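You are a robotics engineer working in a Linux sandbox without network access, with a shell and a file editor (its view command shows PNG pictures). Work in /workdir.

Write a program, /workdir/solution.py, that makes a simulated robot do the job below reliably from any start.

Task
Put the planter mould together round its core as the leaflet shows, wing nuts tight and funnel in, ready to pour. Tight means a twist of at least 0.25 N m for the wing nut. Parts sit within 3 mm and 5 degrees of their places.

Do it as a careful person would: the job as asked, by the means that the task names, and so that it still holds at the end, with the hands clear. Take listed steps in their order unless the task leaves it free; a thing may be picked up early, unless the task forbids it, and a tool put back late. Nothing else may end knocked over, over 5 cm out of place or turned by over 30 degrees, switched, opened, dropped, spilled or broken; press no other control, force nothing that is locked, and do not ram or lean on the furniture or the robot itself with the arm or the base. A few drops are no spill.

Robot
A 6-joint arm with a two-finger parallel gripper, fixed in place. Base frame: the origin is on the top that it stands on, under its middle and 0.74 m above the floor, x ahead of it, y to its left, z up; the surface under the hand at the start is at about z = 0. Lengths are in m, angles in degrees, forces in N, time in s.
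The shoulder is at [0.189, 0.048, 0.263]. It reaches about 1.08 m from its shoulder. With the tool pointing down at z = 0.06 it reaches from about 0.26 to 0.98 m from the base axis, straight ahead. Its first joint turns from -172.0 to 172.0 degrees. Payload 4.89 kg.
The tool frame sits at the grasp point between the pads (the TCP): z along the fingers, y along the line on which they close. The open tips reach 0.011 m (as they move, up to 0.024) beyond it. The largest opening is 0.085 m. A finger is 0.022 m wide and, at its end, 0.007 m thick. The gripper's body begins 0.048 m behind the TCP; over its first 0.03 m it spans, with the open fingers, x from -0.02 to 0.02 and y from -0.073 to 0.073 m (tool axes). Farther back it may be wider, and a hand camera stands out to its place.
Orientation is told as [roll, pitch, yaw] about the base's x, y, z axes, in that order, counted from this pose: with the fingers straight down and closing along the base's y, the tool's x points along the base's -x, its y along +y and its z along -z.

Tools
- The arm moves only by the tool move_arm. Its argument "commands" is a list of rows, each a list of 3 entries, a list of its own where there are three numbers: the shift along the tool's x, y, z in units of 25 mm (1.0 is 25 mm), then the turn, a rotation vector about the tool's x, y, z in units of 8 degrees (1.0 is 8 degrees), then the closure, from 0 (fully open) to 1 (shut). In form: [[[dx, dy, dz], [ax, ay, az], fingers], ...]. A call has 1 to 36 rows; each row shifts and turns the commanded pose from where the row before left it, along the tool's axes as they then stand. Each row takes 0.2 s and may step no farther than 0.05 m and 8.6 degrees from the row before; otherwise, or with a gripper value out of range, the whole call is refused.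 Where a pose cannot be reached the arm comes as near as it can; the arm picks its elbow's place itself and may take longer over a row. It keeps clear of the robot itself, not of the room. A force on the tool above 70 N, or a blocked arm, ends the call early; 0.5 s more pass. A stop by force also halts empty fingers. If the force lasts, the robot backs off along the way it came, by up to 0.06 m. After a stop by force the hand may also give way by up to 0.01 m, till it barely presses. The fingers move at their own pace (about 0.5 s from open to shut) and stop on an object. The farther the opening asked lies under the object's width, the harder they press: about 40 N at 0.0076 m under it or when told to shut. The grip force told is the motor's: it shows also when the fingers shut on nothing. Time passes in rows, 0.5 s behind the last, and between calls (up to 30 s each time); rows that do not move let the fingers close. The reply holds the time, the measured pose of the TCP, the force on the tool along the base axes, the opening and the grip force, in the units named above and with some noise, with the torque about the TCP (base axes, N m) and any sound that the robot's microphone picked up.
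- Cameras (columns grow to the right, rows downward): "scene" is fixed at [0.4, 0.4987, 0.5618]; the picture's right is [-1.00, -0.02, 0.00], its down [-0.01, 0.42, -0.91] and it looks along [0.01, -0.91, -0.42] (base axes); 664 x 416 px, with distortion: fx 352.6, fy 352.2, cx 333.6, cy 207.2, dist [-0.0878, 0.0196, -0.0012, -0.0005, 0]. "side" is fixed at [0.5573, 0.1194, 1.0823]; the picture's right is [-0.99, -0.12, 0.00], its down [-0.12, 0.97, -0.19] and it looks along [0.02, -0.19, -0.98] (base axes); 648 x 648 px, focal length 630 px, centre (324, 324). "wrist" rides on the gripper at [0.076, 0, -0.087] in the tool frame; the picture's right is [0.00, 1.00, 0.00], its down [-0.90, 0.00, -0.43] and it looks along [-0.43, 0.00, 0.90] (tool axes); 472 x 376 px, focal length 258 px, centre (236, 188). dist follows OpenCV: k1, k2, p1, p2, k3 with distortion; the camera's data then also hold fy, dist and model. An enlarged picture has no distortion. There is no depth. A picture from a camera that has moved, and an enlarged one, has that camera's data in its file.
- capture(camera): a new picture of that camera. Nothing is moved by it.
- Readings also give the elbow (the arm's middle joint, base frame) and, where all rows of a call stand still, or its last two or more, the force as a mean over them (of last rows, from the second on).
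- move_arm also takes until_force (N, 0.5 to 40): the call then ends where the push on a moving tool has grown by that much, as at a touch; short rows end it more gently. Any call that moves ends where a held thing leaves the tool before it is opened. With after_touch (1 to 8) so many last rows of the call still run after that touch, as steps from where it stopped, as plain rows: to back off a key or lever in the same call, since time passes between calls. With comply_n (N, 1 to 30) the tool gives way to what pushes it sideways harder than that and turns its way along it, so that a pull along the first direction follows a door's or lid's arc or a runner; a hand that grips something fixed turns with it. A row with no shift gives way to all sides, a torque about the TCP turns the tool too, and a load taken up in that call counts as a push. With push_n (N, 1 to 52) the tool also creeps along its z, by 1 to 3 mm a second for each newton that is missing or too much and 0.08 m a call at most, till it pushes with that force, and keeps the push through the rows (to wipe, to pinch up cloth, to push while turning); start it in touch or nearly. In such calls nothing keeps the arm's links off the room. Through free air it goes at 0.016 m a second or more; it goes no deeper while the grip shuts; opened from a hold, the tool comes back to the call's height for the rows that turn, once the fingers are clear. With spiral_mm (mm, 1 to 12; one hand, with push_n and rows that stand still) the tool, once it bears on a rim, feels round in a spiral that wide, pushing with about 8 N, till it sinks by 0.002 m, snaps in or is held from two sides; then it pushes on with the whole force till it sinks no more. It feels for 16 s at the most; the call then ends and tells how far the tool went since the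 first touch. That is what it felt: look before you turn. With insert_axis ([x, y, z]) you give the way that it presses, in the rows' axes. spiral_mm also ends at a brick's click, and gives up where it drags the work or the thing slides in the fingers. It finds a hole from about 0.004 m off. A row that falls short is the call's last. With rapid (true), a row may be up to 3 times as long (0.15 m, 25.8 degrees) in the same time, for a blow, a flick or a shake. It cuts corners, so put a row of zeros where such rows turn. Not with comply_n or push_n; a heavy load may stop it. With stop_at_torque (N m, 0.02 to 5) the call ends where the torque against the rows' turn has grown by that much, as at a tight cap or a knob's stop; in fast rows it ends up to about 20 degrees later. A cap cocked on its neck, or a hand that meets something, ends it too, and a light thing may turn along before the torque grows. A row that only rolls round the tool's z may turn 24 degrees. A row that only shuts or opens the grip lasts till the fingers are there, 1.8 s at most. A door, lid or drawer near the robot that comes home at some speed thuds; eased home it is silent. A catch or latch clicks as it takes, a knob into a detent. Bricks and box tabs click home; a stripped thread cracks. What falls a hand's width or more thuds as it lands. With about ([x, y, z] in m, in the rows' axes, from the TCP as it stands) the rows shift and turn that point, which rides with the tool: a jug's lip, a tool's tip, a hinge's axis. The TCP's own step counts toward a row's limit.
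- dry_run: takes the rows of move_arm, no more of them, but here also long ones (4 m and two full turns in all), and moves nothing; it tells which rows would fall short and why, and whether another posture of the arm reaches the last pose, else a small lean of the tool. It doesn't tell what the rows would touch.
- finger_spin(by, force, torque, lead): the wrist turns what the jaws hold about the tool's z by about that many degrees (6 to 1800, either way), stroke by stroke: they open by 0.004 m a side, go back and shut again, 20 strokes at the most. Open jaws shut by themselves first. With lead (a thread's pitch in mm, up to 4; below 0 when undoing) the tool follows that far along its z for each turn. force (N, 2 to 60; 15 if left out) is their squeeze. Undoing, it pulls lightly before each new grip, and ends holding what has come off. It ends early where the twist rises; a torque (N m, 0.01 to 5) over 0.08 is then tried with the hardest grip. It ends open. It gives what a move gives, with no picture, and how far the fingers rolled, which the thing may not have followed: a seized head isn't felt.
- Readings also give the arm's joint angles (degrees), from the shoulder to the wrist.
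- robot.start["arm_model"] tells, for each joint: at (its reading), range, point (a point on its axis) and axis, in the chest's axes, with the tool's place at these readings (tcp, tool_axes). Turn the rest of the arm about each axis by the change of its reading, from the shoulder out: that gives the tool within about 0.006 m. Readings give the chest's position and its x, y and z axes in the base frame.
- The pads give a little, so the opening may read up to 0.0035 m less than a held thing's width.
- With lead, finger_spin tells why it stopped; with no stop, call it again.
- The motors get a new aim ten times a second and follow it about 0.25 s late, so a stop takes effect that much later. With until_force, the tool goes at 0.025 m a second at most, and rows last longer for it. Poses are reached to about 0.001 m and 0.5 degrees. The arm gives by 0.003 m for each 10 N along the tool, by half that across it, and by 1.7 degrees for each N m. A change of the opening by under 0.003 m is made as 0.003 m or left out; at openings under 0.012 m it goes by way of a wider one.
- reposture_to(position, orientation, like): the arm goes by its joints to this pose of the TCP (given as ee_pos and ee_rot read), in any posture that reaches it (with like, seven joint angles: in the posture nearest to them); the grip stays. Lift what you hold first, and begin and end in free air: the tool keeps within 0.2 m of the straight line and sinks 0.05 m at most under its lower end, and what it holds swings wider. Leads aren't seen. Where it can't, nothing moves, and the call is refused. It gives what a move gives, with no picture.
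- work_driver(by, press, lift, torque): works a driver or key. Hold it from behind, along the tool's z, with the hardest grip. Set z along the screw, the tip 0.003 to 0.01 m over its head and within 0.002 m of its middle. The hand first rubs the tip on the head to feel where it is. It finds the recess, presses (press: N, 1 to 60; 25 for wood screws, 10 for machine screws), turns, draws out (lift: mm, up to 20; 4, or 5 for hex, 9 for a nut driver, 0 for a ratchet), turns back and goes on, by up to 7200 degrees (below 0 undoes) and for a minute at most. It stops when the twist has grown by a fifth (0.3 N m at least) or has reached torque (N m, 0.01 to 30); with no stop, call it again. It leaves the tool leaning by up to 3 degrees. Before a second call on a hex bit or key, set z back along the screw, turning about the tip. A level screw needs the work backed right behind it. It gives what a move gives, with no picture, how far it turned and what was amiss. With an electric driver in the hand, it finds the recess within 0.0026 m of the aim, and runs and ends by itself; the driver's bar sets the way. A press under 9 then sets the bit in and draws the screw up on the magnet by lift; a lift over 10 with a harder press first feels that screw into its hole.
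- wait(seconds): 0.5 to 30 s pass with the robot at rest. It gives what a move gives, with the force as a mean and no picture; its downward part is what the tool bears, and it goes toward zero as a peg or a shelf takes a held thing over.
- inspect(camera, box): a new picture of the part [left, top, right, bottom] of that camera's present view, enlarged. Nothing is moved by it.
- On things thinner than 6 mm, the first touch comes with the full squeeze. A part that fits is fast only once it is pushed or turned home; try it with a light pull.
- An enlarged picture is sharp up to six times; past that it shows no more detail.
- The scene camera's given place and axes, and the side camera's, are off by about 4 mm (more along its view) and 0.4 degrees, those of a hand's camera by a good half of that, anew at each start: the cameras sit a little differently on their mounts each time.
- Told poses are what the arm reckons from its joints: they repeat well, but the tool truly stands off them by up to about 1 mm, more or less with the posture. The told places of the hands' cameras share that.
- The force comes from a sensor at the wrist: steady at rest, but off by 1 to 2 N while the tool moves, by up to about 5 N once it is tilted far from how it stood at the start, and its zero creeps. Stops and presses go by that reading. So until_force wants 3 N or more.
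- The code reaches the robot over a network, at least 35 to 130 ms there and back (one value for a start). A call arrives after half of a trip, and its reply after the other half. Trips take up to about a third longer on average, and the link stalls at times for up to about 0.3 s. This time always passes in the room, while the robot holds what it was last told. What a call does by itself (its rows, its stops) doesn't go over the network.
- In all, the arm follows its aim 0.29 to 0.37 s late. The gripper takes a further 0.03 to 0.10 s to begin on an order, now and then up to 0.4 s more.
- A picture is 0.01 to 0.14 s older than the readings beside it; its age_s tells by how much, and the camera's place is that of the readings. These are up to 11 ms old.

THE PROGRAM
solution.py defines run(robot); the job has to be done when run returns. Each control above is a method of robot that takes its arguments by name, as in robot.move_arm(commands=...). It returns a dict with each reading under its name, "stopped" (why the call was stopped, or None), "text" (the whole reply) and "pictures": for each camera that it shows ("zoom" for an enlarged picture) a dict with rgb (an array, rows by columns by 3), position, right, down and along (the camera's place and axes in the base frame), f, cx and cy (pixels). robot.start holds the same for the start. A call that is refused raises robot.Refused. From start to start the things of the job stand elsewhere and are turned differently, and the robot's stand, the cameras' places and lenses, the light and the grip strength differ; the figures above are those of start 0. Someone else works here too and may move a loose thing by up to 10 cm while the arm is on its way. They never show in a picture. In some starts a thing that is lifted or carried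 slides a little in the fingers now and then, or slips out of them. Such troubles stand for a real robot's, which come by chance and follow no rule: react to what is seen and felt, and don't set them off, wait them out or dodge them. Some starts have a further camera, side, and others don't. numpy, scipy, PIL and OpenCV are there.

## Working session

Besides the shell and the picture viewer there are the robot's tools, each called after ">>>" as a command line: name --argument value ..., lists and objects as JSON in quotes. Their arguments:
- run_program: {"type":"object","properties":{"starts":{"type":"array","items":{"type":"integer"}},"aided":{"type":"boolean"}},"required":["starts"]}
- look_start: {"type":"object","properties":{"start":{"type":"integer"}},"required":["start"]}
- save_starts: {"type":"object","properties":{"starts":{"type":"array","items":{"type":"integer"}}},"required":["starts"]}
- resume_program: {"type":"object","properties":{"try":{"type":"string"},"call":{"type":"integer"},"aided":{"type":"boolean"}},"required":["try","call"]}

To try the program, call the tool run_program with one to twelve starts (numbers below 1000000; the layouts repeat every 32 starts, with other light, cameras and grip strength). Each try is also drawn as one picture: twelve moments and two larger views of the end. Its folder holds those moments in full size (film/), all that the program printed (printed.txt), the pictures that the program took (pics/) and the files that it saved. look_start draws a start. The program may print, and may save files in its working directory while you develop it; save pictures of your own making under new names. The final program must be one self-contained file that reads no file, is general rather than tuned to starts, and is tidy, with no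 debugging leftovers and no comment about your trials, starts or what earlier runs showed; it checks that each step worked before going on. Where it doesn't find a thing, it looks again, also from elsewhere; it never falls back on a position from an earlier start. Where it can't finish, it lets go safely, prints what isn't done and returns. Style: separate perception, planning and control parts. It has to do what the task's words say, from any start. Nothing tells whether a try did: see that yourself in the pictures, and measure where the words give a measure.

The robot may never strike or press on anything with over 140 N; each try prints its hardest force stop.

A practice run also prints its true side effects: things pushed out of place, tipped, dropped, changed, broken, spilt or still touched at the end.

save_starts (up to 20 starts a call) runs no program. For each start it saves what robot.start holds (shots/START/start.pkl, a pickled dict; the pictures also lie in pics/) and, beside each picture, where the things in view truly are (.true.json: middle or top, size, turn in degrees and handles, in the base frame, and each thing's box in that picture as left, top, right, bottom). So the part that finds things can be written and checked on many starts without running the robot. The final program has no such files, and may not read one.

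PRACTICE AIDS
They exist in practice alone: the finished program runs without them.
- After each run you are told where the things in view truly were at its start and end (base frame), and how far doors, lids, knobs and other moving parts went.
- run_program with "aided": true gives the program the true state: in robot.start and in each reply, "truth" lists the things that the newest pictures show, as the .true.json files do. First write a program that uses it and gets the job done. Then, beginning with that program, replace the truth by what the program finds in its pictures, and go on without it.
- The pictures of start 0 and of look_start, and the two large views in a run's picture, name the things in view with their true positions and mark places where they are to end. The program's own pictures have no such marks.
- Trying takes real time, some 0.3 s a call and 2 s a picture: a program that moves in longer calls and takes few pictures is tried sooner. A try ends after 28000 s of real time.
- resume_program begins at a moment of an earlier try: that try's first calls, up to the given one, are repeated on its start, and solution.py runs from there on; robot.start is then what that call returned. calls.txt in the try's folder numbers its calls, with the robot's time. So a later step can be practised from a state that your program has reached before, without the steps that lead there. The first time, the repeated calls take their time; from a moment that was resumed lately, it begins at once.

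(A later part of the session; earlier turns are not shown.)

```bash
cd /workdir; cat src/e1_space.py src/e2_grasps.py src/e3_seats.py
```

```text
# ======================================================================================
# Planning: free space and routes
# ======================================================================================

PLINTH_POINTS = surface_points(PLINTH, 12 * MM)
POLE, POLE_RADIUS = np.array([-0.08, -0.17, 0.0]), 0.065


def distance_to_links(points, starts, ends, radii):
    """The least distance between some points and some capsules."""
    along = ends - starts
    lengths = np.sum(along * along, axis=1, keepdims=True)
    ahead = along @ points.T - np.sum(along * starts, axis=1, keepdims=True)
    share = np.clip(ahead / lengths, 0, 1)
    squares = np.einsum("ij,ij->i", points, points) - 2 * starts @ points.T + share * (share * lengths - 2 * ahead)
    return np.min(np.sqrt(np.maximum(squares.min(axis=1) + np.sum(starts * starts, axis=1), 0)) - radii)


def distances_to_hand(points, opening):
    """For each box of the hand, its distance from the nearest of some points given in the tool frame."""
    low, high = hand_boxes(opening)[..., None]
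    outside = np.maximum(np.abs(np.ascontiguousarray(points.T) - (low + high) / 2) - (high - low) / 2, 0)
    return np.sqrt(np.min(np.einsum("ijk,ijk->ik", outside, outside), axis=1, initial=1.0))


class Space:
    """What stands round the arm: a cloud of points, the table top, and the wall as (normal, offset)."""

    AMPLE, ELBOW_ROOM = 0.03, 0.02

    def __init__(self, kinematics, clouds, wall):
        self.kinematics, self.wall = kinematics, wall
        self.cloud = np.vstack([PLINTH_POINTS, *clouds])
        self.tree = cKDTree(self.cloud)
        things = np.vstack(clouds + [np.array([[9.0, 0.0, 0.0]])])
        self.sparse = things[np.unique(np.floor(things / 0.015), axis=0, return_index=True)[1]]

    def room(self, joints, opening, load=None):
        """The free room round the fingers, and round the rest of the hand, the arm and a load (tool-frame points)."""
        tool, links = self.kinematics.chain(joints)
        near = self.cloud[self.tree.query_ball_point(apply(tool, np.array([0.01, 0, -0.06])), 0.125)]
        corners = apply(tool, box_corners(*hand_boxes(opening)))
        hand = np.minimum(distances_to_hand(apply(inverse(tool), near), opening), corners[..., 2].min(axis=1))
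        normal, offset = self.wall
        starts, ends, radii = (column[2:] for column in links)
        rest = [self.AMPLE, hand[2:].min(), offset - (corners @ normal).max(),
                distance_to_links(self.sparse, starts, ends, radii + self.ELBOW_ROOM),
                distance_to_links(PLINTH_POINTS, starts, ends, radii + 0.003),
                distance_to_links(POLE[None], starts[2:3] * (1, 1, 0), ends[2:3] * (1, 1, 0), 0.09),
                np.min(np.minimum(starts[:, 2], ends[:, 2]) - radii) - 0.01,
                np.min(offset - np.maximum(starts @ normal, ends @ normal) - radii) - 0.01,
                distance_to_links(corners.reshape(-1, 3), *(column[:5] for column in links)) - 0.005,
                distance_to_links(np.array([starts[-1], ends[-1]]), *(column[:4] for column in links)) - 0.055]
        low, high = self.kinematics.swing(joints[1])
        outer = np.vstack([corners.reshape(-1, 3), ends[-3:]])
        if not low <= joints[0] <= high or np.linalg.norm((outer - POLE)[:, :2], axis=1).min() < POLE_RADIUS:
            rest.append(0.0)
        if load is not None:
            points = apply(tool, load)
            rest += [self.tree.query(points, distance_upper_bound=self.AMPLE)[0].min(), points[:, 2].min()]
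        return min(hand[:2].min(), self.AMPLE), min(rest)

    def admits(self, pose, opening, margin):
        joints = self.kinematics.solve(pose)
        return joints is not None and min(self.room(joints, opening)) > margin


class Router:
    """Finds a short free way for the hand, and what it carries, through poses above the way's two ends."""

    LEVELS, CRUISE = (0.0, 0.03, 0.06, 0.09, 0.13, 0.18, 0.25, 0.35), 0.08

    def __init__(self, space, opening, load=None):
        self.space, self.kinematics, self.opening, self.load = space, space.kinematics, opening, load
        self.outline = np.vstack([*box_corners(*hand_boxes(opening)), *([] if load is None else [load])])

    def route(self, start, end):
        """The way's legs, each a list of poses, one a row; None if there is no way."""
        nodes = [self.kinematics.solve(pose, margin=0, bend=0) for pose in (start, end)]
        if nodes[0] is None or nodes[1] is None:
            return None
        self.ends = [(pose[:3, 3], self._room(joints)) for pose, joints in zip((start, end), nodes)]
        nodes = np.array(nodes + [joints for pose in (start, end) for joints in self._above(pose)])
        poses = np.array([self.kinematics.chain(joints)[0] for joints in nodes])
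        steps = poses[:, None, :3, 3] - poses[:, :3, 3]
        lengths = np.linalg.norm(steps, axis=2) / 0.046 + np.linalg.norm(nodes[:, None] - nodes, axis=2) / 25 + 4
        high = np.array([apply(pose, self.outline)[:, 2].min() >= self.CRUISE for pose in poses])
        steep = np.linalg.norm(steps[..., :2], axis=2) < 0.03 + np.abs(steps[..., 2])
        lengths *= steep | (high & high[:, None])
        for margin in (0.018, 0.008, 0.003):
            way = self._shortest(nodes, lengths.copy(), margin)
            if way:
                return [self._rows(nodes[a], nodes[b]) for a, b in way]
        return None

    def _above(self, pose):
        """Joint angles for the pose raised, set upright, and drawn toward the middle of the arm's reach."""
        upright = swung(pose, pose[:3, 2], -UP)
        out = (pose[:3, 3] - self.kinematics.base) * (1, 1, 0)
        for level, share, turned in itertools.product(self.LEVELS, (0, 0.15, 0.4, 1), (pose, upright)):
            joints = self.kinematics.solve(shift(*(share * (unit(out) * 0.5 - out) + level * UP)) @ turned, 1.0, 8.0)
            if joints is not None and (turned is pose or gap(pose, upright)[1] > 3):
                yield np.r_[np.clip(joints[0], *self.kinematics.swing(joints[1])), joints[1:]]

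    def _shortest(self, nodes, lengths, margin):
        """Takes the shortest way and checks it, striking out what is blocked and shunning its like, till one is free."""
        free = set()
        for _ in range(150):
            before, way = dijkstra(lengths, indices=1, return_predecessors=True)[1], [0]
            while before[way[-1]] >= 0:
                way.append(before[way[-1]])
            if way[-1] != 1:
                return None
            for a, b in [(a, a) for a in way[1:-1]] + list(zip(way, way[1:])):
                if (a, b) not in free and not self._leg_is_free(nodes[a], nodes[b], margin):
                    lengths[[a, b]] *= 1.0 + 0.2 * (np.array([[a], [b]]) > 1) if a != b else 0
                    lengths[a, b] = lengths[b, a] = 0
                    lengths[:, [a, b]] = lengths[[a, b]].T
                    break
                free.add((a, b))
            else:
                return list(zip(way, way[1:]))
        return None

    def _room(self, joints):
        return min(self.space.room(joints, self.opening, self.load))

    def _leg_is_free(self, a, b, margin):
        count = 1 + int(np.abs(b - a) @ (0.8, 0.8, 0.6, 0.4, 0.3, 0.12))
        for k in sorted(range(1, count + 1), key=lambda k: -(k & -k)):
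            joints = a + (b - a) * k / count
            place = self.kinematics.chain(joints)[0][:3, 3]
            near_ends = [0.7 * room - 0.5 * MM + 0.25 * np.linalg.norm((place - at) * (1, 1, 0.1)) for at, room in self.ends]
            if self._room(joints) < min(margin, *near_ends):
                return False
        return True

    def _rows(self, a, b):
        count = 1
        while True:
            shares = np.arange(count + 1) / count
            shares -= 0.08 * np.sin(2 * np.pi * shares)
            poses = [self.kinematics.chain(a + (b - a) * share)[0] for share in shares]
            excess = max(np.max(np.divide(gap(p, q), (0.046, 8.0))) for p, q in zip(poses, poses[1:]))
            if excess <= 1:
                return poses[1:]
            count = max(count + 1, int(count * excess))


# ======================================================================================
# Planning: grasps, and the transfers that bring a part to its place
# ======================================================================================

class Pinch:
    """Where the pads may take a part (mm): the middle, the line of closing, the width there, how far the
    tips go past the middle, the play when open, the most slant against the part's axis, and a cost."""

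    def __init__(self, middle, across, width, depth, play, slant=180, cost=0):
        self.middle, self.across = np.array(middle, float) * MM, np.array(across, float)
        self.width, self.depth, self.opening = width * MM, depth * MM, min((width + play) * MM, FULL_OPENING)
        self.slant, self.cost = slant, cost


def directions(count, first=0.0, full=180.0):
    return [turn("z", first + k * full / count)[:3, 0] for k in range(count)]


PINCHES = {
    FOOT: [Pinch((0, 0, 17), way, 50.3, 5, 14) for way in directions(4, 22.5)],
    CORE: [Pinch((0, 0, 51), way, 12, 8, 20) for way in directions(12)]
    + [Pinch((0, 0, 26), way, 35, 9, 20, cost=25) for way in directions(12)],
    SIDE: [Pinch((-0.5, 0, 60.5), (1, 0, 0), 19, 5, 12, slant=2),
           Pinch((-0.5, 0, 57), (1, 0, 0), 20, 8, 20, slant=40, cost=25),
           Pinch((-0.5, 0, 38), (0, 1, 0), 64.8, 8, 18, cost=30)]
    + [Pinch((-2.7, 15 * side, 57), (0.924, 0.383 * side, 0), 16.6, 8, 22, slant=55, cost=25) for side in (1, -1)],
    COLLAR: [Pinch(44.6 * way + 28 * UP, way, 6.9, 6.5, 16, slant=55) for way in directions(24, full=360)],
    BAR: [Pinch((x, 0, 8), (0, 1, 0), 33.7, 5.5, 20, cost=abs(x) / 2) for x in (0, 25, -25, 50, -50)],
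    NUT: [Pinch((0, 0, 14.5), turn("y", angle)[:3, 0], 42, 8, 14, cost=4 * abs(angle)) for angle in (0, -12, 12)],
    FUNNEL: [Pinch((0, 0, 41), way, 52, 8, 18) for way in directions(12)],
}


class Grasp:
    """A pinch and the tool's pose in the part's frame."""

    def __init__(self, kind, pinch, tool):
        self.kind, self.pinch, self.tool = kind, pinch, tool
        self.slant = np.degrees(np.arccos(np.clip(-tool[2, 2], -1, 1)))

    @property
    def load(self):
        return apply(inverse(self.tool), self.kind.points[::3])

    @cached_property
    def fits(self):
        """Whether the hand, open and shut, keeps clear of the part that it takes."""
        points = apply(inverse(self.tool), self.kind.points)
        wide, shut = (distances_to_hand(points, w) for w in (self.pinch.opening, self.pinch.width))
        return wide.min() > 2.5 * MM and shut[2:].min() > 4 * MM


def grasps_of(kind, pose):
    """The ways to take a part as it lies: from above or tilted about the line of closing, which is level.

    Close to the table, a tilted hand takes the part with the lower corners of its pads.
    """
    grasps, local = [], inverse(pose)
    for pinch in PINCHES[kind]:
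        across, middle = pose[:3, :3] @ pinch.across, apply(pose, pinch.middle)
        if abs(across[2]) > 0.32:
            continue
        above, height = frame(pos=middle) @ turn("z", heading(across) - 90) @ TOOL_DOWN, middle[2] - 1.6 * MM
        for tilt in range(-60, 61, 2 if kind is NUT else 5):
            c, s = np.cos(np.radians(tilt)), abs(np.sin(np.radians(tilt))) + 1e-9
            depth = min(pinch.depth, max((height - PAD_HALF * s) / c, 0.9 * height / (s + c)))
            inside = min(PAD_HALF, (height - depth * c + 1e-9) / s)
            tool = above @ turn("y", tilt) @ shift(np.sign(tilt) * (PAD_HALF - inside), 0, depth - finger_reach(pinch.width))
            if min(depth, inside) > 3.3 * MM:
                grasps += [Grasp(kind, pinch, local @ tool @ turn("z", roll)) for roll in (0, 180)]
    return [grasp for grasp in grasps if grasp.slant <= grasp.pinch.slant]


def backed_off(tool, distance):
    return tool @ shift(z=-distance)


class Stop:
    """A pose for a part to be taken from or put in: how far above it the part is clear of everything,
    how far the tool may be tilted there, and the ways to take the part from there."""

    def __init__(self, pose, entry=0.0, tilt=65, cost=0.0, grasps=None):
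        self.pose, self.entry, self.tilt, self.cost, self.grasps = pose, entry, tilt, cost, grasps


class Planner:
    """Finds a grasp that suits both where a part lies and where it is to go, by way of the table if need be."""

    APPROACH, HOVER, EFFORT = 0.055, 0.008, 6000
    STEADY_RESTS = {CORE: [0, 1], SIDE: [0, 1], NUT: [0, 1], FUNNEL: [1, 2]}

    def __init__(self, space, part, goals, spots, shunned=()):
        self.space, self.goals, self.shunned = space, goals, list(shunned)
        self.start = Stop(part.pose, entry=0.017, grasps=grasps_of(part.kind, part.pose))
        self.stages, self.ratings, self.onward, self.effort = [], {}, {}, 0
        for rest in self.STEADY_RESTS.get(part.kind, [0]):
            grasps = grasps_of(part.kind, part.kind.rests[rest])
            self.stages += [Stop(part.kind.lying(rest, x, y, yaw), cost=8 * rank + 10 * rest, grasps=grasps)
                            for rank, (x, y) in enumerate(spots) for yaw in range(0, 360, 30)]

    def first_transfer(self):
        """(grasp, stop) for the first of as few transfers as may be; None if there is no way."""
        for count in (1, 2, 3):
            for _ in range(4):
                found = self._transfer(self.start, count, choices=10)
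                if found is None:
                    break
                grasp, stop = found
                lifted, hovering = (shift(z=s.entry + self.HOVER) @ s.pose @ grasp.tool for s in (self.start, stop))
                if Router(self.space, grasp.pinch.width, grasp.load).route(lifted, hovering):
                    return found
                self.shunned.append(self.start.pose @ grasp.tool)
        return None

    def _leads_on(self, stage, count):
        if (stage, count) not in self.onward:
            self.onward[stage, count] = count == 0 or self._transfer(stage, count, choices=1) is not None
        return self.onward[stage, count]

    def _transfer(self, start, count, choices):
        """The best of the first few pairs of grasp and stop from which the goal is reached in count transfers."""
        grasps, stops = start.grasps, self.goals if count == 1 else self.stages
        if not grasps or not stops:
            return None
        tools = np.array([grasp.tool for grasp in grasps])
        picks, places = start.pose @ tools, np.array([stop.pose for stop in stops])[:, None] @ tools
        costs = self._awkwardness(picks, start.tilt) + self._awkwardness(places, np.array([[stop.tilt] for stop in stops]))
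        costs += [grasp.pinch.cost for grasp in grasps] + np.array([[stop.cost] for stop in stops])
        costs += np.random.default_rng(0).random(costs.shape)
        for tool in self.shunned:
            costs += [60 * (gap(pick, tool)[1] < 20) for pick in picks]
        found = [(np.inf, None)]
        for j, i in zip(*np.unravel_index(np.argsort(costs, axis=None), costs.shape)):
            if costs[j, i] >= min(cost for cost, _ in found) or len(found) > choices:
                break
            if self.onward.get((stops[j], count - 1), True) and self.ratings.get((grasps[i], stops[j]), True):
                taking = self._rating(grasps[i], start)
                putting = taking and self._rating(grasps[i], stops[j])
                if putting and self._leads_on(stops[j], count - 1):
                    swing = 0.04 * abs(taking[1][5] - putting[1][5])
                    found.append((costs[j, i] + taking[0] + putting[0] + swing, (grasps[i], stops[j])))
        return min(found, key=lambda entry: entry[0])[1]

    @staticmethod
    def _awkwardness(tools, most_tilt):
        """The cost of tool poses for being tilted, the more so with the camera on the lower side."""
        share = np.degrees(np.arccos(np.clip(-tools[..., 2, 2], -1, 1))) / most_tilt
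        return np.where(share > 1, np.inf, 65 * share * (1 + share) + 40 * np.maximum(-tools[..., 2, 0], 0) ** 2)

    def _rating(self, grasp, stop):
        if (grasp, stop) not in self.ratings:
            self.ratings[grasp, stop] = self._rate(grasp, stop)
        return self.ratings[grasp, stop]

    def _rate(self, grasp, stop):
        """A penalty for being cramped or stretched, and the joint angles; None if the hand cannot get there."""
        tool, opening = stop.pose @ grasp.tool, grasp.pinch.opening
        heights = apply(tool, box_corners(*hand_boxes(opening)))[..., 2]
        if heights[:2].min() < 1.0 * MM or heights[2:].min() < 4 * MM:
            return None
        poses = [tool, shift(z=stop.entry + self.HOVER) @ tool, backed_off(tool, 0.02), backed_off(tool, self.APPROACH)]
        solutions = list(itertools.takewhile(lambda joints: joints is not None,
                                             (self.space.kinematics.solve(pose, margin=6.0) for pose in poses)))
        if len(solutions) < len(poses) or self.effort > self.EFFORT:
            return None
        self.effort += 1
        least = 1.0
        for joints in solutions:
            fingers, rest = self.space.room(joints, opening)
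            if fingers < 0.9 * MM or rest < 4 * MM:
                return None
            least = min(least, rest)
        stretch = max(0.0, 30 - min(joints[2] for joints in solutions))
        return (1500 * max(0.0, 0.02 - least) + stretch, solutions[0]) if grasp.fits else None


# ======================================================================================
# Planning: the leaflet's steps, places to look from and places to set a part down
# ======================================================================================

class Seat:
    """A part's place in the plate's frame (mm), and the height above which the part is clear of the mould."""

    def __init__(self, kind, x, height, entry, yaw=0):
        self.kind, self.entry = kind, (entry - height) * MM
        self.pose = turn("z", yaw) @ shift(x * MM, 0, height * MM)

    def goals(self, plate):
        """All poses in which the part fills this seat."""
        step, tilt = (15, 110) if self.kind is NUT else (self.kind.period or 15, 65)
        return [Stop(plate.pose @ self.pose @ turn("z", yaw), self.entry, tilt) for yaw in range(0, 360, step)]


def leaflet_steps():
    return [Seat(FOOT, 0, 17, 20),
            Seat(CORE, 0, 39, 50),
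            *(Seat(SIDE, SIDE_RADIUS, 25, 99, yaw) for yaw in (45, 135, 225, 315)),
            Seat(COLLAR, 0, 73, 99),
            Seat(BAR, 0, 107.2, 133),
            *(Seat(NUT, x, 128.2, 133) for x in (-80, 80)),
            Seat(FUNNEL, 0, 107.6, 121)]


def outlook(base, azimuth):
    """A high pose from which the camera sees a wide sector of the table."""
    return shift(*base[:2]) @ turn("z", azimuth) @ shift(0.37, 0, 0.54) @ turn("y", 4) @ TOOL_DOWN


def viewpoints(space, mount, target, distance, now, rolls=range(-165, 180, 30), used=()):
    """Free tool poses that show a target beside the fingers; best are those that are upright, near by and not used yet."""
    kinematics, found = space.kinematics, []
    for roll, lean, aside in itertools.product(rolls, (0, -20, 20, -35, 35), (0, -20, 20)):
        tool = turn("z", heading(target - kinematics.base)) @ turn("y", lean) @ turn("x", aside) @ turn("z", roll) @ TOOL_DOWN
        camera = tool @ mount
        sight = unit(camera[:3, 2] - 0.2 * camera[:3, 1])
        place = target - camera[:3, 3] - distance * sight
        tool = shift(*place[:2], max(place[2], 0.15)) @ tool
        joints = kinematics.solve(tool, margin=6.0)
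        if joints is not None:
            line = target - np.linspace(0.09, distance - 0.05, 12)[:, None] * sight
            cost = angle_between(sight, -UP) + 0.5 * np.hypot(lean, aside) + 0.06 * np.abs(joints - now).sum()
            cost += 40 * sum(angle_between(eye - target, -sight) < 16 for eye in used)
            cost += 100 * (space.tree.query(line)[0].min() < 0.02 or distance_to_links(
                line, *(column[:5] for column in kinematics.chain(joints)[1])) < 0.02)
            found.append((cost, tool, joints))
    for _, tool, joints in sorted(found, key=lambda entry: entry[0]):
        if min(space.room(joints, FULL_OPENING)) > 0.02:
            yield tool


def free_spots(floor, space, part):
    """A few places on the table to set a part down: far from everything, and open to the hand from many sides."""
    free = floor.inside(0.06) & ~widened(~floor.bare & ~floor.near(part.centre, part.kind.radius + 0.015), 0.02 / floor.CELL)
    spots, base, (normal, offset) = floor.cells[::8, ::8][free[::8, ::8]], space.kinematics.base, space.wall
    spots = spots[np.abs(np.linalg.norm((spots - base)[:, :2], axis=1) - 0.55) < 0.2]
    room = np.minimum(cKDTree(space.cloud[:, :2]).query(spots[:, :2])[0], offset - spots @ normal)
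    rated, chosen = [], []
    for spot, free_round in zip(spots, room):
        above = shift(*spot[:2], 0.07) @ turn("z", heading(spot - base))
        if free_round > max(0.055, part.kind.radius + 0.02) and space.admits(above @ TOOL_DOWN, 0.05, 0.015):
            sides = sum(space.admits(above @ turn(axis, lean) @ TOOL_DOWN, 0.05, 0.015) for axis in "xy" for lean in (-45, 45))
            rated.append((min(free_round, 0.14) + 0.02 * sides - 0.08 * np.linalg.norm(spot - part.centre), spot[:2]))
    for _, spot in sorted(rated, key=lambda entry: -entry[0]):
        if all(np.linalg.norm(spot - other) > 0.1 for other in chosen):
            chosen.append(spot)
    return chosen[:4]
```

>>> run_program --starts '[2,3,4,5,6,7,8,9,10,11,12,13]'

```text
start 2: the program ran to its end; ended at 726 s after 434 calls; force stops 0; side effects: none; picture: runs/020_start2/film.png
truly, at the start (base frame, m): clamping plate middle [0.131, -0.567, 0.066], turned -169.0 degrees; foot piece middle [0.214, -0.33, 0.017], turned 105.0 degrees; core middle [0.442, -0.267, 0.03], turned -112.0 degrees; side piece middle [0.462, -0.834, 0.033], turned 164.0 degrees; side piece middle [0.393, -0.763, 0.033], turned -4.0 degrees; side piece middle [0.249, -0.715, 0.033], turned -122.0 degrees; side piece middle [0.038, -0.748, 0.033], turned 155.0 degrees; collar middle [0.343, -0.318, 0.017], turned -84.0 degrees; clamp bar middle [0.392, -0.602, 0.007], turned -96.0 degrees; sprue funnel middle [0.462, -0.12, 0.024], turned -66.0 degrees; wing nut middle [0.395, -0.444, 0.008], turned -116.0 degrees; wing nut middle [0.326, -0.485, 0.008], turned 144.0 degrees; leaflet middle [0.575, -0.547, 0.133], turned -91.0 degrees; funnel rest middle [0.36, -0.215, 0.012], turned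 -90.0 degrees
truly, at the end (base frame, m): clamping plate middle [0.131, -0.567, 0.066], turned -169.0 degrees; foot piece middle [0.13, -0.568, 0.034], turned 101.0 degrees; core middle [0.13, -0.568, 0.069], turned -149.0 degrees; side piece middle [-0.059, -0.74, 0.033], turned 135.0 degrees; side piece middle [0.15, -0.541, 0.058], turned 11.0 degrees; side piece middle [0.111, -0.595, 0.058], turned -170.0 degrees; side piece middle [0.157, -0.588, 0.058], turned -80.0 degrees; collar middle [0.343, -0.318, 0.017], turned -84.0 degrees; clamp bar middle [0.392, -0.602, 0.007], turned -96.0 degrees; sprue funnel middle [0.462, -0.12, 0.024], turned -66.0 degrees; wing nut middle [0.395, -0.444, 0.008], turned -116.0 degrees; wing nut middle [0.326, -0.485, 0.008], turned 144.0 degrees
Stopped: too many attempts failed. Not in place: side piece, collar, clamp bar, wing nut, wing nut, funnel.

start 3: the program ran to its end; ended at 851 s after 551 calls; force stops 0; side effects: none; picture: runs/020_start3/film.png
truly, at the start (base frame, m): clamping plate middle [0.452, -0.27, 0.066], turned 56.0 degrees; foot piece middle [0.324, -0.145, 0.017], turned -53.0 degrees; core middle [0.315, 0.143, 0.03], turned 139.0 degrees; side piece middle [0.753, -0.328, 0.033], turned -15.0 degrees; side piece middle [0.629, -0.537, 0.033], turned 81.0 degrees; side piece middle [0.67, -0.385, 0.033], turned 36.0 degrees; side piece middle [0.922, -0.341, 0.033], turned 163.0 degrees; collar middle [0.408, -0.042, 0.017], turned -118.0 degrees; clamp bar middle [0.612, -0.16, 0.007], turned -28.0 degrees; sprue funnel middle [0.465, 0.128, 0.024], turned 174.0 degrees; wing nut middle [0.649, -0.62, 0.008], turned 85.0 degrees; wing nut middle [0.845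, -0.439, 0.008], turned 87.0 degrees
truly, at the end (base frame, m): clamping plate middle [0.451, -0.27, 0.066], turned 55.0 degrees; foot piece middle [0.451, -0.27, 0.034], turned -35.0 degrees; core middle [0.451, -0.27, 0.069], turned 73.0 degrees; side piece middle [0.419, -0.276, 0.058], turned 145.0 degrees; side piece middle [0.457, -0.302, 0.058], turned -125.0 degrees; side piece middle [0.446, -0.237, 0.058], turned 55.0 degrees; side piece middle [0.484, -0.264, 0.058], turned -35.0 degrees; collar middle [0.451, -0.27, 0.09], turned -152.0 degrees; clamp bar middle [0.451, -0.27, 0.115], turned -125.0 degrees; sprue funnel middle [0.451, -0.27, 0.132], turned 139.0 degrees; wing nut middle [0.406, -0.336, 0.133], turned 155.0 degrees; wing nut middle [0.497, -0.204, 0.133], turned -130.0 degrees
Trying again: stopped on the way: stopped in row 4: the held thing left the tool; the commanded pose is now the measured one.
The mould is assembled, the wing nuts are tight and the funnel is in.

start 4: the program ran to its end; ended at 947 s after 570 calls; force stops 1, the hardest at 70 N; side effects: none; picture: runs/020_start4/film.png
truly, at the start (base frame, m): clamping plate middle [0.173, -0.533, 0.066], turned -12.0 degrees; foot piece middle [0.168, -0.322, 0.017], turned -91.0 degrees; core middle [0.168, -0.21, 0.03], turned 82.0 degrees; side piece middle [0.077, -0.864, 0.033], turned -103.0 degrees; side piece middle [0.246, -0.801, 0.033], turned 126.0 degrees; side piece middle [0.358, -0.702, 0.033], turned 45.0 degrees; side piece middle [0.431, -0.86, 0.033], turned 136.0 degrees; collar middle [0.352, -0.35, 0.017], turned -126.0 degrees; clamp bar middle [0.407, -0.553, 0.007], turned -88.0 degrees; sprue funnel middle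 [0.527, -0.199, 0.024], turned -30.0 degrees; wing nut middle [0.428, -0.777, 0.008], turned -51.0 degrees; wing nut middle [0.026, -0.698, 0.008], turned 129.0 degrees; leaflet middle [0.583, -0.527, 0.133], turned -90.0 degrees; funnel rest middle [0.36, -0.215, 0.012], turned -90.0 degrees
truly, at the end (base frame, m): clamping plate middle [0.173, -0.532, 0.066], turned -12.0 degrees; foot piece middle [0.174, -0.532, 0.034], turned -102.0 degrees; core middle [0.174, -0.532, 0.069], turned 80.0 degrees; side piece middle [0.201, -0.514, 0.058], turned -11.0 degrees; side piece middle [0.192, -0.559, 0.058], turned -102.0 degrees; side piece middle [0.146, -0.551, 0.058], turned 168.0 degrees; side piece middle [0.156, -0.505, 0.058], turned 78.0 degrees; collar middle [0.174, -0.533, 0.09], turned 178.0 degrees; clamp bar middle [0.174, -0.533, 0.115], turned 168.0 degrees; sprue funnel middle [0.173, -0.534, 0.132], turned -117.0 degrees; wing nut middle [0.095, -0.516, 0.133], turned -86.0 degrees; wing nut middle [0.252, -0.549, 0.133], turned 101.0 degrees; leaflet middle [0.583, -0.527, 0.133], turned -90.0 degrees
Trying again: stopped with the core: the arm fell short.
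stopped with the core: the arm fell short
Trying again: the wing nut lies otherwise than planned for.
Trying again: the fingers did not close on the wing nut as planned.
Trying again: the fingers did not close on the wing nut as planned.
Trying again: the fingers did not close on the wing nut as planned.
Trying again: the fingers did not close on the wing nut as planned.
The mould is assembled, the wing nuts are tight and the funnel is in.

start 5: the program ran to its end; ended at 270 s after 174 calls; force stops 0; side effects: none; picture: runs/020_start5/film.png
truly, at the start (base frame, m): clamping plate middle [0.265, -0.504, 0.066], turned -92.0 degrees; foot piece middle [0.183, -0.264, 0.017], turned -85.0 degrees; core middle [0.25, -0.043, 0.03], turned -71.0 degrees; side piece middle [0.295, -0.706, 0.033], turned 121.0 degrees; side piece middle [0.209, -0.824, 0.033], turned -109.0 degrees; side piece middle [0.126, -0.609, 0.033], turned 152.0 degrees; side piece middle [0.135, -0.769, 0.033], turned 94.0 degrees; collar middle [0.36, -0.287, 0.017], turned 131.0 degrees; clamp bar middle [0.385, -0.5, 0.007], turned -90.0 degrees; sprue funnel middle [0.441, -0.071, 0.024], turned -17.0 degrees; wing nut middle [0.121, -0.387, 0.008], turned -167.0 degrees; wing nut middle [0.418, -0.637, 0.008], turned -118.0 degrees
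truly, at the end (base frame, m): clamping plate middle [0.265, -0.504, 0.066], turned -92.0 degrees; foot piece middle [0.265, -0.505, 0.034], turned -2.0 degrees; core middle [0.266, -0.505, 0.069], turned -117.0 degrees; side piece middle [-0.02, -0.697, 0.033], turned 71.0 degrees; side piece middle [0.209, -0.824, 0.033], turned -109.0 degrees; side piece middle [0.243, -0.481, 0.058], turned 88.0 degrees; side piece middle [0.135, -0.769, 0.033], turned 94.0 degrees; collar middle [0.36, -0.287, 0.017], turned 131.0 degrees; clamp bar middle [0.385, -0.5, 0.007], turned -90.0 degrees; sprue funnel middle [0.441, -0.071, 0.024], turned -17.0 degrees; wing nut middle [0.121, -0.387, 0.008], turned -167.0 degrees; wing nut middle [0.418, -0.637, 0.008], turned -118.0 degrees
Trying again: stopped on the way: stopped in row 1: the held thing left the tool; the commanded pose is now the measured one.
Trying again: the side piece is out of sight.
Trying again: the side piece is out of sight.
Trying again: the side piece is out of sight.
Trying again: the side piece is out of sight.
Trying again: the side piece is out of sight.
Trying again: the side piece is out of sight.
Trying again: the side piece is out of sight.
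Trying again: the side piece is out of sight.
Trying again: the side piece is out of sight.
Trying again: the side piece is out of sight.
Trying again: the side piece is out of sight.
Trying again: the side piece is out of sight.
Stopped: too many attempts failed. Not in place: side piece, side piece, side piece, collar, clamp bar, wing nut, wing nut, funnel.

start 6: the program ran to its end; ended at 908 s after 544 calls; force stops 0; side effects: none; picture: runs/020_start6/film.png
truly, at the start (base frame, m): clamping plate middle [0.203, -0.567, 0.066], turned -91.0 degrees; foot piece middle [0.159, -0.286, 0.017], turned -51.0 degrees; core middle [0.373, -0.281, 0.03], turned 175.0 degrees; side piece middle [0.509, -0.731, 0.033], turned 19.0 degrees; side piece middle [-0.014, -0.814, 0.033], turned -6.0 degrees; side piece middle [0.224, -0.789, 0.033], turned -108.0 degrees; side piece middle [0.131, -0.84, 0.033], turned -50.0 degrees; collar middle [0.359, -0.375, 0.017], turned 98.0 degrees; clamp bar middle [0.379, -0.821, 0.007], turned -104.0 degrees; sprue funnel middle [0.314, -0.127, 0.017], turned 128.0 degrees; wing nut middle [0.129, -0.765, 0.008], turned 113.0 degrees; wing nut middle [0.048, -0.642, 0.008], turned -164.0 degrees; leaflet middle [0.543, -0.419, 0.133], turned -91.0 degrees; funnel rest middle [0.303, -0.193, 0.012], turned -64.0 degrees
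truly, at the end (base frame, m): clamping plate middle [0.203, -0.567, 0.066], turned -90.0 degrees; foot piece middle [0.203, -0.567, 0.034], turned -90.0 degrees; core middle [0.203, -0.567, 0.069], turned 143.0 degrees; side piece middle [0.227, -0.544, 0.058], turned -1.0 degrees; side piece middle [0.226, -0.59, 0.058], turned -91.0 degrees; side piece middle [0.18, -0.543, 0.058], turned 89.0 degrees; side piece middle [0.18, -0.591, 0.058], turned 179.0 degrees; collar middle [0.204, -0.568, 0.09], turned 21.0 degrees; clamp bar middle [0.203, -0.568, 0.115], turned -90.0 degrees; sprue funnel middle [0.203, -0.568, 0.132], turned 91.0 degrees; wing nut middle [0.204, -0.487, 0.133], turned 85.0 degrees; wing nut middle [0.202, -0.647, 0.133], turned 100.0 degrees; leaflet middle [0.543, -0.419, 0.133], turned -91.0 degrees
Trying again: stopped on the way: stopped in row 2: the held thing left the tool; the commanded pose is now the measured one.
Trying again: the fingers did not close on the wing nut as planned.
Trying again: no free way.
Trying again: no free way.
Trying again: no free way.
Trying again: no free way.
Trying again: no free way.
Trying again: no free way.
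The mould is assembled, the wing nuts are tight and the funnel is in.

start 7: the program ran to its end; ended at 749 s after 476 calls; force stops 0; side effects: none; picture: runs/020_start7/film.png
truly, at the start (base frame, m): clamping plate middle [0.245, -0.5, 0.066], turned -90.0 degrees; foot piece middle [0.085, -0.379, 0.017], turned 178.0 degrees; core middle [0.289, -0.173, 0.03], turned -16.0 degrees; side piece middle [0.371, -0.661, 0.033], turned -23.0 degrees; side piece middle [0.29, -0.862, 0.033], turned 161.0 degrees; side piece middle [0.123, -0.652, 0.033], turned 24.0 degrees; side piece middle [0.496, -0.842, 0.033], turned -78.0 degrees; collar middle [0.281, -0.291, 0.017], turned -130.0 degrees; clamp bar middle [0.401, -0.503, 0.007], turned -95.0 degrees; sprue funnel middle [0.339, -0.139, 0.017], turned -107.0 degrees; wing nut middle [0.135, -0.763, 0.008], turned -65.0 degrees; wing nut middle [0.201, -0.646, 0.008], turned -7.0 degrees
truly, at the end (base frame, m): clamping plate middle [0.251, -0.506, 0.066], turned -92.0 degrees; foot piece middle [0.251, -0.507, 0.034], turned -92.0 degrees; core middle [0.251, -0.507, 0.069], turned -34.0 degrees; side piece middle [0.227, -0.529, 0.058], turned 177.0 degrees; side piece middle [0.273, -0.531, 0.058], turned -92.0 degrees; side piece middle [0.229, -0.483, 0.058], turned 88.0 degrees; side piece middle [0.275, -0.485, 0.058], turned -2.0 degrees; collar middle [0.251, -0.508, 0.09], turned 138.0 degrees; clamp bar middle [0.251, -0.507, 0.115], turned -92.0 degrees; sprue funnel middle [0.339, -0.139, 0.017], turned -107.0 degrees; wing nut middle [0.254, -0.426, 0.141], turned -108.0 degrees; wing nut middle [0.248, -0.586, 0.133], turned 98.0 degrees; funnel rest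 middle [0.407, -0.15, 0.012], turned -110.0 degrees; leaflet middle [0.579, -0.505, 0.133], turned -94.0 degrees
Trying again: the wing nut slipped out of the fingers.
Trying again: the wing nut is not on its stud.
Trying again: the fingers did not close on the wing nut as planned.
Trying again: no free way.
Trying again: no free way.
Trying again: no free way.
Trying again: no free way.
Trying again: no free way.
Trying again: no free way.
Trying again: no free way.
Trying again: no free way.
Trying again: no free way.
Trying again: no free way.
Trying again: no free way.
Stopped: too many attempts failed. Not in place: wing nut, funnel.

start 8: the program ran to its end; ended at 864 s after 504 calls; force stops 0; side effects: none; picture: runs/020_start8/film.png
truly, at the start (base frame, m): clamping plate middle [0.54, -0.313, 0.066], turned 37.0 degrees; foot piece middle [0.297, -0.232, 0.017], turned 62.0 degrees; core middle [0.407, 0.142, 0.03], turned 162.0 degrees; side piece middle [0.669, -0.46, 0.033], turned -123.0 degrees; side piece middle [0.918, -0.416, 0.033], turned 145.0 degrees; side piece middle [0.765, -0.362, 0.033], turned 51.0 degrees; side piece middle [0.57, -0.597, 0.033], turned 81.0 degrees; collar middle [0.452, -0.143, 0.017], turned -30.0 degrees; clamp bar middle [0.699, -0.22, 0.007], turned -46.0 degrees; sprue funnel middle [0.482, -0.013, 0.024], turned 139.0 degrees; wing nut middle [0.708, -0.552, 0.008], turned -89.0 degrees; wing nut middle [0.684, -0.334, 0.008], turned -138.0 degrees; funnel rest middle [0.371, 0.067, 0.012], turned -45.0 degrees
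truly, at the end (base frame, m): clamping plate middle [0.54, -0.313, 0.066], turned 37.0 degrees; foot piece middle [0.54, -0.313, 0.034], turned 37.0 degrees; core middle [0.539, -0.313, 0.069], turned 107.0 degrees; side piece middle [0.544, -0.28, 0.058], turned 37.0 degrees; side piece middle [0.572, -0.319, 0.058], turned -53.0 degrees; side piece middle [0.508, -0.308, 0.058], turned 127.0 degrees; side piece middle [0.535, -0.345, 0.058], turned -143.0 degrees; collar middle [0.54, -0.313, 0.09], turned 9.0 degrees; clamp bar middle [0.54, -0.313, 0.115], turned -143.0 degrees; sprue funnel middle [0.54, -0.312, 0.132], turned 99.0 degrees; wing nut middle [0.604, -0.265, 0.133], turned 168.0 degrees; wing nut middle [0.476, -0.361, 0.133], turned 109.0 degrees
The mould is assembled, the wing nuts are tight and the funnel is in.

start 9: the program ran to its end; ended at 850 s after 508 calls; force stops 1, the hardest at 70 N; side effects: none; picture: runs/020_start9/film.png
truly, at the start (base frame, m): clamping plate middle [0.536, -0.125, 0.066], turned -101.0 degrees; foot piece middle [0.755, -0.078, 0.017], turned -139.0 degrees; core middle [0.949, -0.424, 0.03], turned 106.0 degrees; side piece middle [0.389, 0.029, 0.033], turned -111.0 degrees; side piece middle [0.289, -0.112, 0.033], turned 52.0 degrees; side piece middle [0.356, -0.238, 0.033], turned 90.0 degrees; side piece middle [0.288, -0.233, 0.033], turned 68.0 degrees; collar middle [0.758, -0.334, 0.017], turned -65.0 degrees; clamp bar middle [0.566, -0.357, 0.007], turned 13.0 degrees; sprue funnel middle [0.961, -0.175, 0.024], turned 119.0 degrees; wing nut middle [0.133, -0.307, 0.008], turned -158.0 degrees; wing nut middle [0.19, -0.247, 0.008], turned 25.0 degrees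; leaflet middle [0.593, -0.536, 0.133], turned 180.0 degrees
truly, at the end (base frame, m): clamping plate middle [0.537, -0.125, 0.066], turned -101.0 degrees; foot piece middle [0.537, -0.125, 0.034], turned 168.0 degrees; core middle [0.537, -0.125, 0.069], turned 62.0 degrees; side piece middle [0.518, -0.098, 0.058], turned 79.0 degrees; side piece middle [0.555, -0.153, 0.058], turned -101.0 degrees; side piece middle [0.509, -0.143, 0.058], turned 168.0 degrees; side piece middle [0.564, -0.107, 0.058], turned -11.0 degrees; collar middle [0.537, -0.125, 0.09], turned -77.0 degrees; clamp bar middle [0.537, -0.125, 0.115], turned 78.0 degrees; sprue funnel middle [0.536, -0.126, 0.132], turned -57.0 degrees; wing nut middle [0.552, -0.047, 0.133], turned -106.0 degrees; wing nut middle [0.521, -0.203, 0.133], turned 123.0 degrees
The mould is assembled, the wing nuts are tight and the funnel is in.

start 10: the program ran to its end; ended at 812 s after 510 calls; force stops 0; side effects: none; picture: runs/020_start10/film.png
truly, at the start (base frame, m): clamping plate middle [0.356, -0.338, 0.066], turned -132.0 degrees; foot piece middle [0.245, -0.202, 0.017], turned -49.0 degrees; core middle [0.184, -0.093, 0.03], turned 105.0 degrees; side piece middle [0.744, -0.576, 0.033], turned -90.0 degrees; side piece middle [0.429, -0.472, 0.033], turned 122.0 degrees; side piece middle [0.524, -0.42, 0.033], turned 45.0 degrees; side piece middle [0.692, -0.502, 0.033], turned 86.0 degrees; collar middle [0.394, -0.053, 0.017], turned -33.0 degrees; clamp bar middle [0.563, -0.197, 0.007], turned -60.0 degrees; sprue funnel middle [0.388, 0.103, 0.024], turned -83.0 degrees; wing nut middle [0.859, -0.378, 0.008], turned 151.0 degrees; wing nut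 middle [0.652, -0.4, 0.008], turned -86.0 degrees
truly, at the end (base frame, m): clamping plate middle [0.355, -0.337, 0.066], turned -132.0 degrees; foot piece middle [0.355, -0.336, 0.034], turned -132.0 degrees; core middle [0.355, -0.336, 0.069], turned 140.0 degrees; side piece middle [0.388, -0.336, 0.058], turned -42.0 degrees; side piece middle [0.354, -0.304, 0.058], turned 48.0 degrees; side piece middle [0.323, -0.337, 0.058], turned 137.0 degrees; side piece middle [0.356, -0.369, 0.058], turned -132.0 degrees; collar middle [0.356, -0.337, 0.09], turned -90.0 degrees; clamp bar middle [0.356, -0.337, 0.115], turned -132.0 degrees; sprue funnel middle [0.355, -0.337, 0.132], turned -125.0 degrees; wing nut middle [0.409, -0.278, 0.133], turned -121.0 degrees; wing nut middle [0.302, -0.396, 0.133], turned 135.0 degrees
Trying again: the core is not where it was seen.
The mould is assembled, the wing nuts are tight and the funnel is in.

start 11: the program ran to its end; ended at 844 s after 526 calls; force stops 0; side effects: none; picture: runs/020_start11/film.png
truly, at the start (base frame, m): clamping plate middle [0.543, -0.133, 0.066], turned 106.0 degrees; foot piece middle [0.733, -0.162, 0.017], turned 165.0 degrees; core middle [0.839, -0.137, 0.03], turned -77.0 degrees; side piece middle [0.137, -0.267, 0.033], turned -70.0 degrees; side piece middle [0.193, -0.439, 0.033], turned -87.0 degrees; side piece middle [0.34, -0.24, 0.033], turned -13.0 degrees; side piece middle [0.387, -0.05, 0.033], turned 179.0 degrees; collar middle [0.736, -0.34, 0.017], turned 179.0 degrees; clamp bar middle [0.489, -0.337, 0.007], turned 23.0 degrees; sprue funnel middle [0.953, -0.28, 0.024], turned 14.0 degrees; wing nut middle [0.252, -0.007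, 0.008], turned -17.0 degrees; wing nut middle [0.322, -0.375, 0.008], turned -62.0 degrees; leaflet middle [0.54, -0.572, 0.133], turned -178.0 degrees; funnel rest middle [0.835, -0.36, 0.012], turned 180.0 degrees
truly, at the end (base frame, m): clamping plate middle [0.543, -0.133, 0.066], turned 106.0 degrees; foot piece middle [0.543, -0.133, 0.034], turned -164.0 degrees; core middle [0.543, -0.133, 0.069], turned -93.0 degrees; side piece middle [0.571, -0.149, 0.058], turned -74.0 degrees; side piece middle [0.558, -0.104, 0.058], turned 16.0 degrees; side piece middle [0.526, -0.162, 0.058], turned -164.0 degrees; side piece middle [0.514, -0.117, 0.058], turned 107.0 degrees; collar middle [0.543, -0.133, 0.09], turned -165.0 degrees; clamp bar middle [0.542, -0.133, 0.115], turned 106.0 degrees; sprue funnel middle [0.543, -0.134, 0.132], turned -30.0 degrees; wing nut middle [0.565, -0.21, 0.133], turned 88.0 degrees; wing nut middle [0.521, -0.056, 0.133], turned -75.0 degrees
The mould is assembled, the wing nuts are tight and the funnel is in.

start 12: the program ran to its end; ended at 737 s after 443 calls; force stops 0; side effects: none; picture: runs/020_start12/film.png
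truly, at the start (base frame, m): clamping plate middle [0.119, -0.576, 0.066], turned 105.0 degrees; foot piece middle [0.151, -0.361, 0.017], turned -88.0 degrees; core middle [0.166, -0.142, 0.03], turned 128.0 degrees; side piece middle [0.157, -0.768, 0.033], turned 13.0 degrees; side piece middle [0.28, -0.779, 0.033], turned 128.0 degrees; side piece middle [0.399, -0.84, 0.033], turned 132.0 degrees; side piece middle [0.057, -0.787, 0.033], turned -96.0 degrees; collar middle [0.283, -0.316, 0.017], turned -97.0 degrees; clamp bar middle [0.308, -0.549, 0.007], turned -100.0 degrees; sprue funnel middle [0.384, -0.136, 0.024], turned -31.0 degrees; wing nut middle [0.268, -0.701, 0.008], turned -102.0 degrees; wing nut middle [0.115, -0.854, 0.008], turned 170.0 degrees; funnel rest middle [0.31, -0.215, 0.012], turned -90.0 degrees; leaflet middle [0.529, -0.551, 0.133], turned -86.0 degrees
truly, at the end (base frame, m): clamping plate middle [0.119, -0.576, 0.066], turned 105.0 degrees; foot piece middle [0.119, -0.576, 0.034], turned -75.0 degrees; core middle [0.119, -0.576, 0.069], turned 142.0 degrees; side piece middle [0.09, -0.559, 0.058], turned 105.0 degrees; side piece middle [0.147, -0.592, 0.058], turned -75.0 degrees; side piece middle [0.135, -0.547, 0.058], turned 15.0 degrees; side piece middle [0.102, -0.604, 0.058], turned -165.0 degrees; collar middle [0.119, -0.575, 0.09], turned -97.0 degrees; clamp bar middle [0.118, -0.576, 0.115], turned -75.0 degrees; sprue funnel middle [0.384, -0.136, 0.024], turned -31.0 degrees; wing nut middle [0.269, -0.699, 0.008], turned -102.0 degrees; wing nut middle [0.115, -0.854, 0.008], turned 170.0 degrees
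Trying again: the mould is not where it was seen.
Stopped: a wing nut was not found. Not in place: wing nut, wing nut, funnel.

start 13: the program ran to its end; ended at 797 s after 485 calls; force stops 0; side effects: none; picture: runs/020_start13/film.png
truly, at the start (base frame, m): clamping plate middle [0.471, -0.34, 0.066], turned -88.0 degrees; foot piece middle [0.403, -0.094, 0.017], turned -64.0 degrees; core middle [0.234, -0.037, 0.03], turned 138.0 degrees; side piece middle [0.678, -0.545, 0.033], turned 126.0 degrees; side piece middle [0.527, -0.54, 0.033], turned 33.0 degrees; side piece middle [0.724, -0.386, 0.033], turned 87.0 degrees; side piece middle [0.766, -0.222, 0.033], turned 14.0 degrees; collar middle [0.521, -0.001, 0.017], turned -132.0 degrees; clamp bar middle [0.618, -0.159, 0.007], turned -51.0 degrees; sprue funnel middle [0.481, 0.122, 0.024], turned 112.0 degrees; wing nut middle [0.688, -0.283, 0.008], turned 12.0 degrees; wing nut middle [0.938, -0.393, 0.008], turned -89.0 degrees; leaflet middle [0.755, 0.004, 0.133], turned -46.0 degrees; funnel rest middle [0.371, 0.067, 0.012], turned -45.0 degrees
truly, at the end (base frame, m): clamping plate middle [0.47, -0.34, 0.066], turned -88.0 degrees; foot piece middle [0.47, -0.34, 0.034], turned -88.0 degrees; core middle [0.47, -0.34, 0.069], turned -131.0 degrees; side piece middle [0.494, -0.362, 0.058], turned -88.0 degrees; side piece middle [0.446, -0.318, 0.058], turned 93.0 degrees; side piece middle [0.448, -0.363, 0.058], turned -178.0 degrees; side piece middle [0.492, -0.315, 0.058], turned 3.0 degrees; collar middle [0.471, -0.34, 0.09], turned -130.0 degrees; clamp bar middle [0.471, -0.34, 0.115], turned -88.0 degrees; sprue funnel middle [0.471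, -0.34, 0.132], turned 69.0 degrees; wing nut middle [0.474, -0.42, 0.133], turned 104.0 degrees; wing nut middle [0.467, -0.26, 0.133], turned -103.0 degrees
The mould is assembled, the wing nuts are tight and the funnel is in.
```

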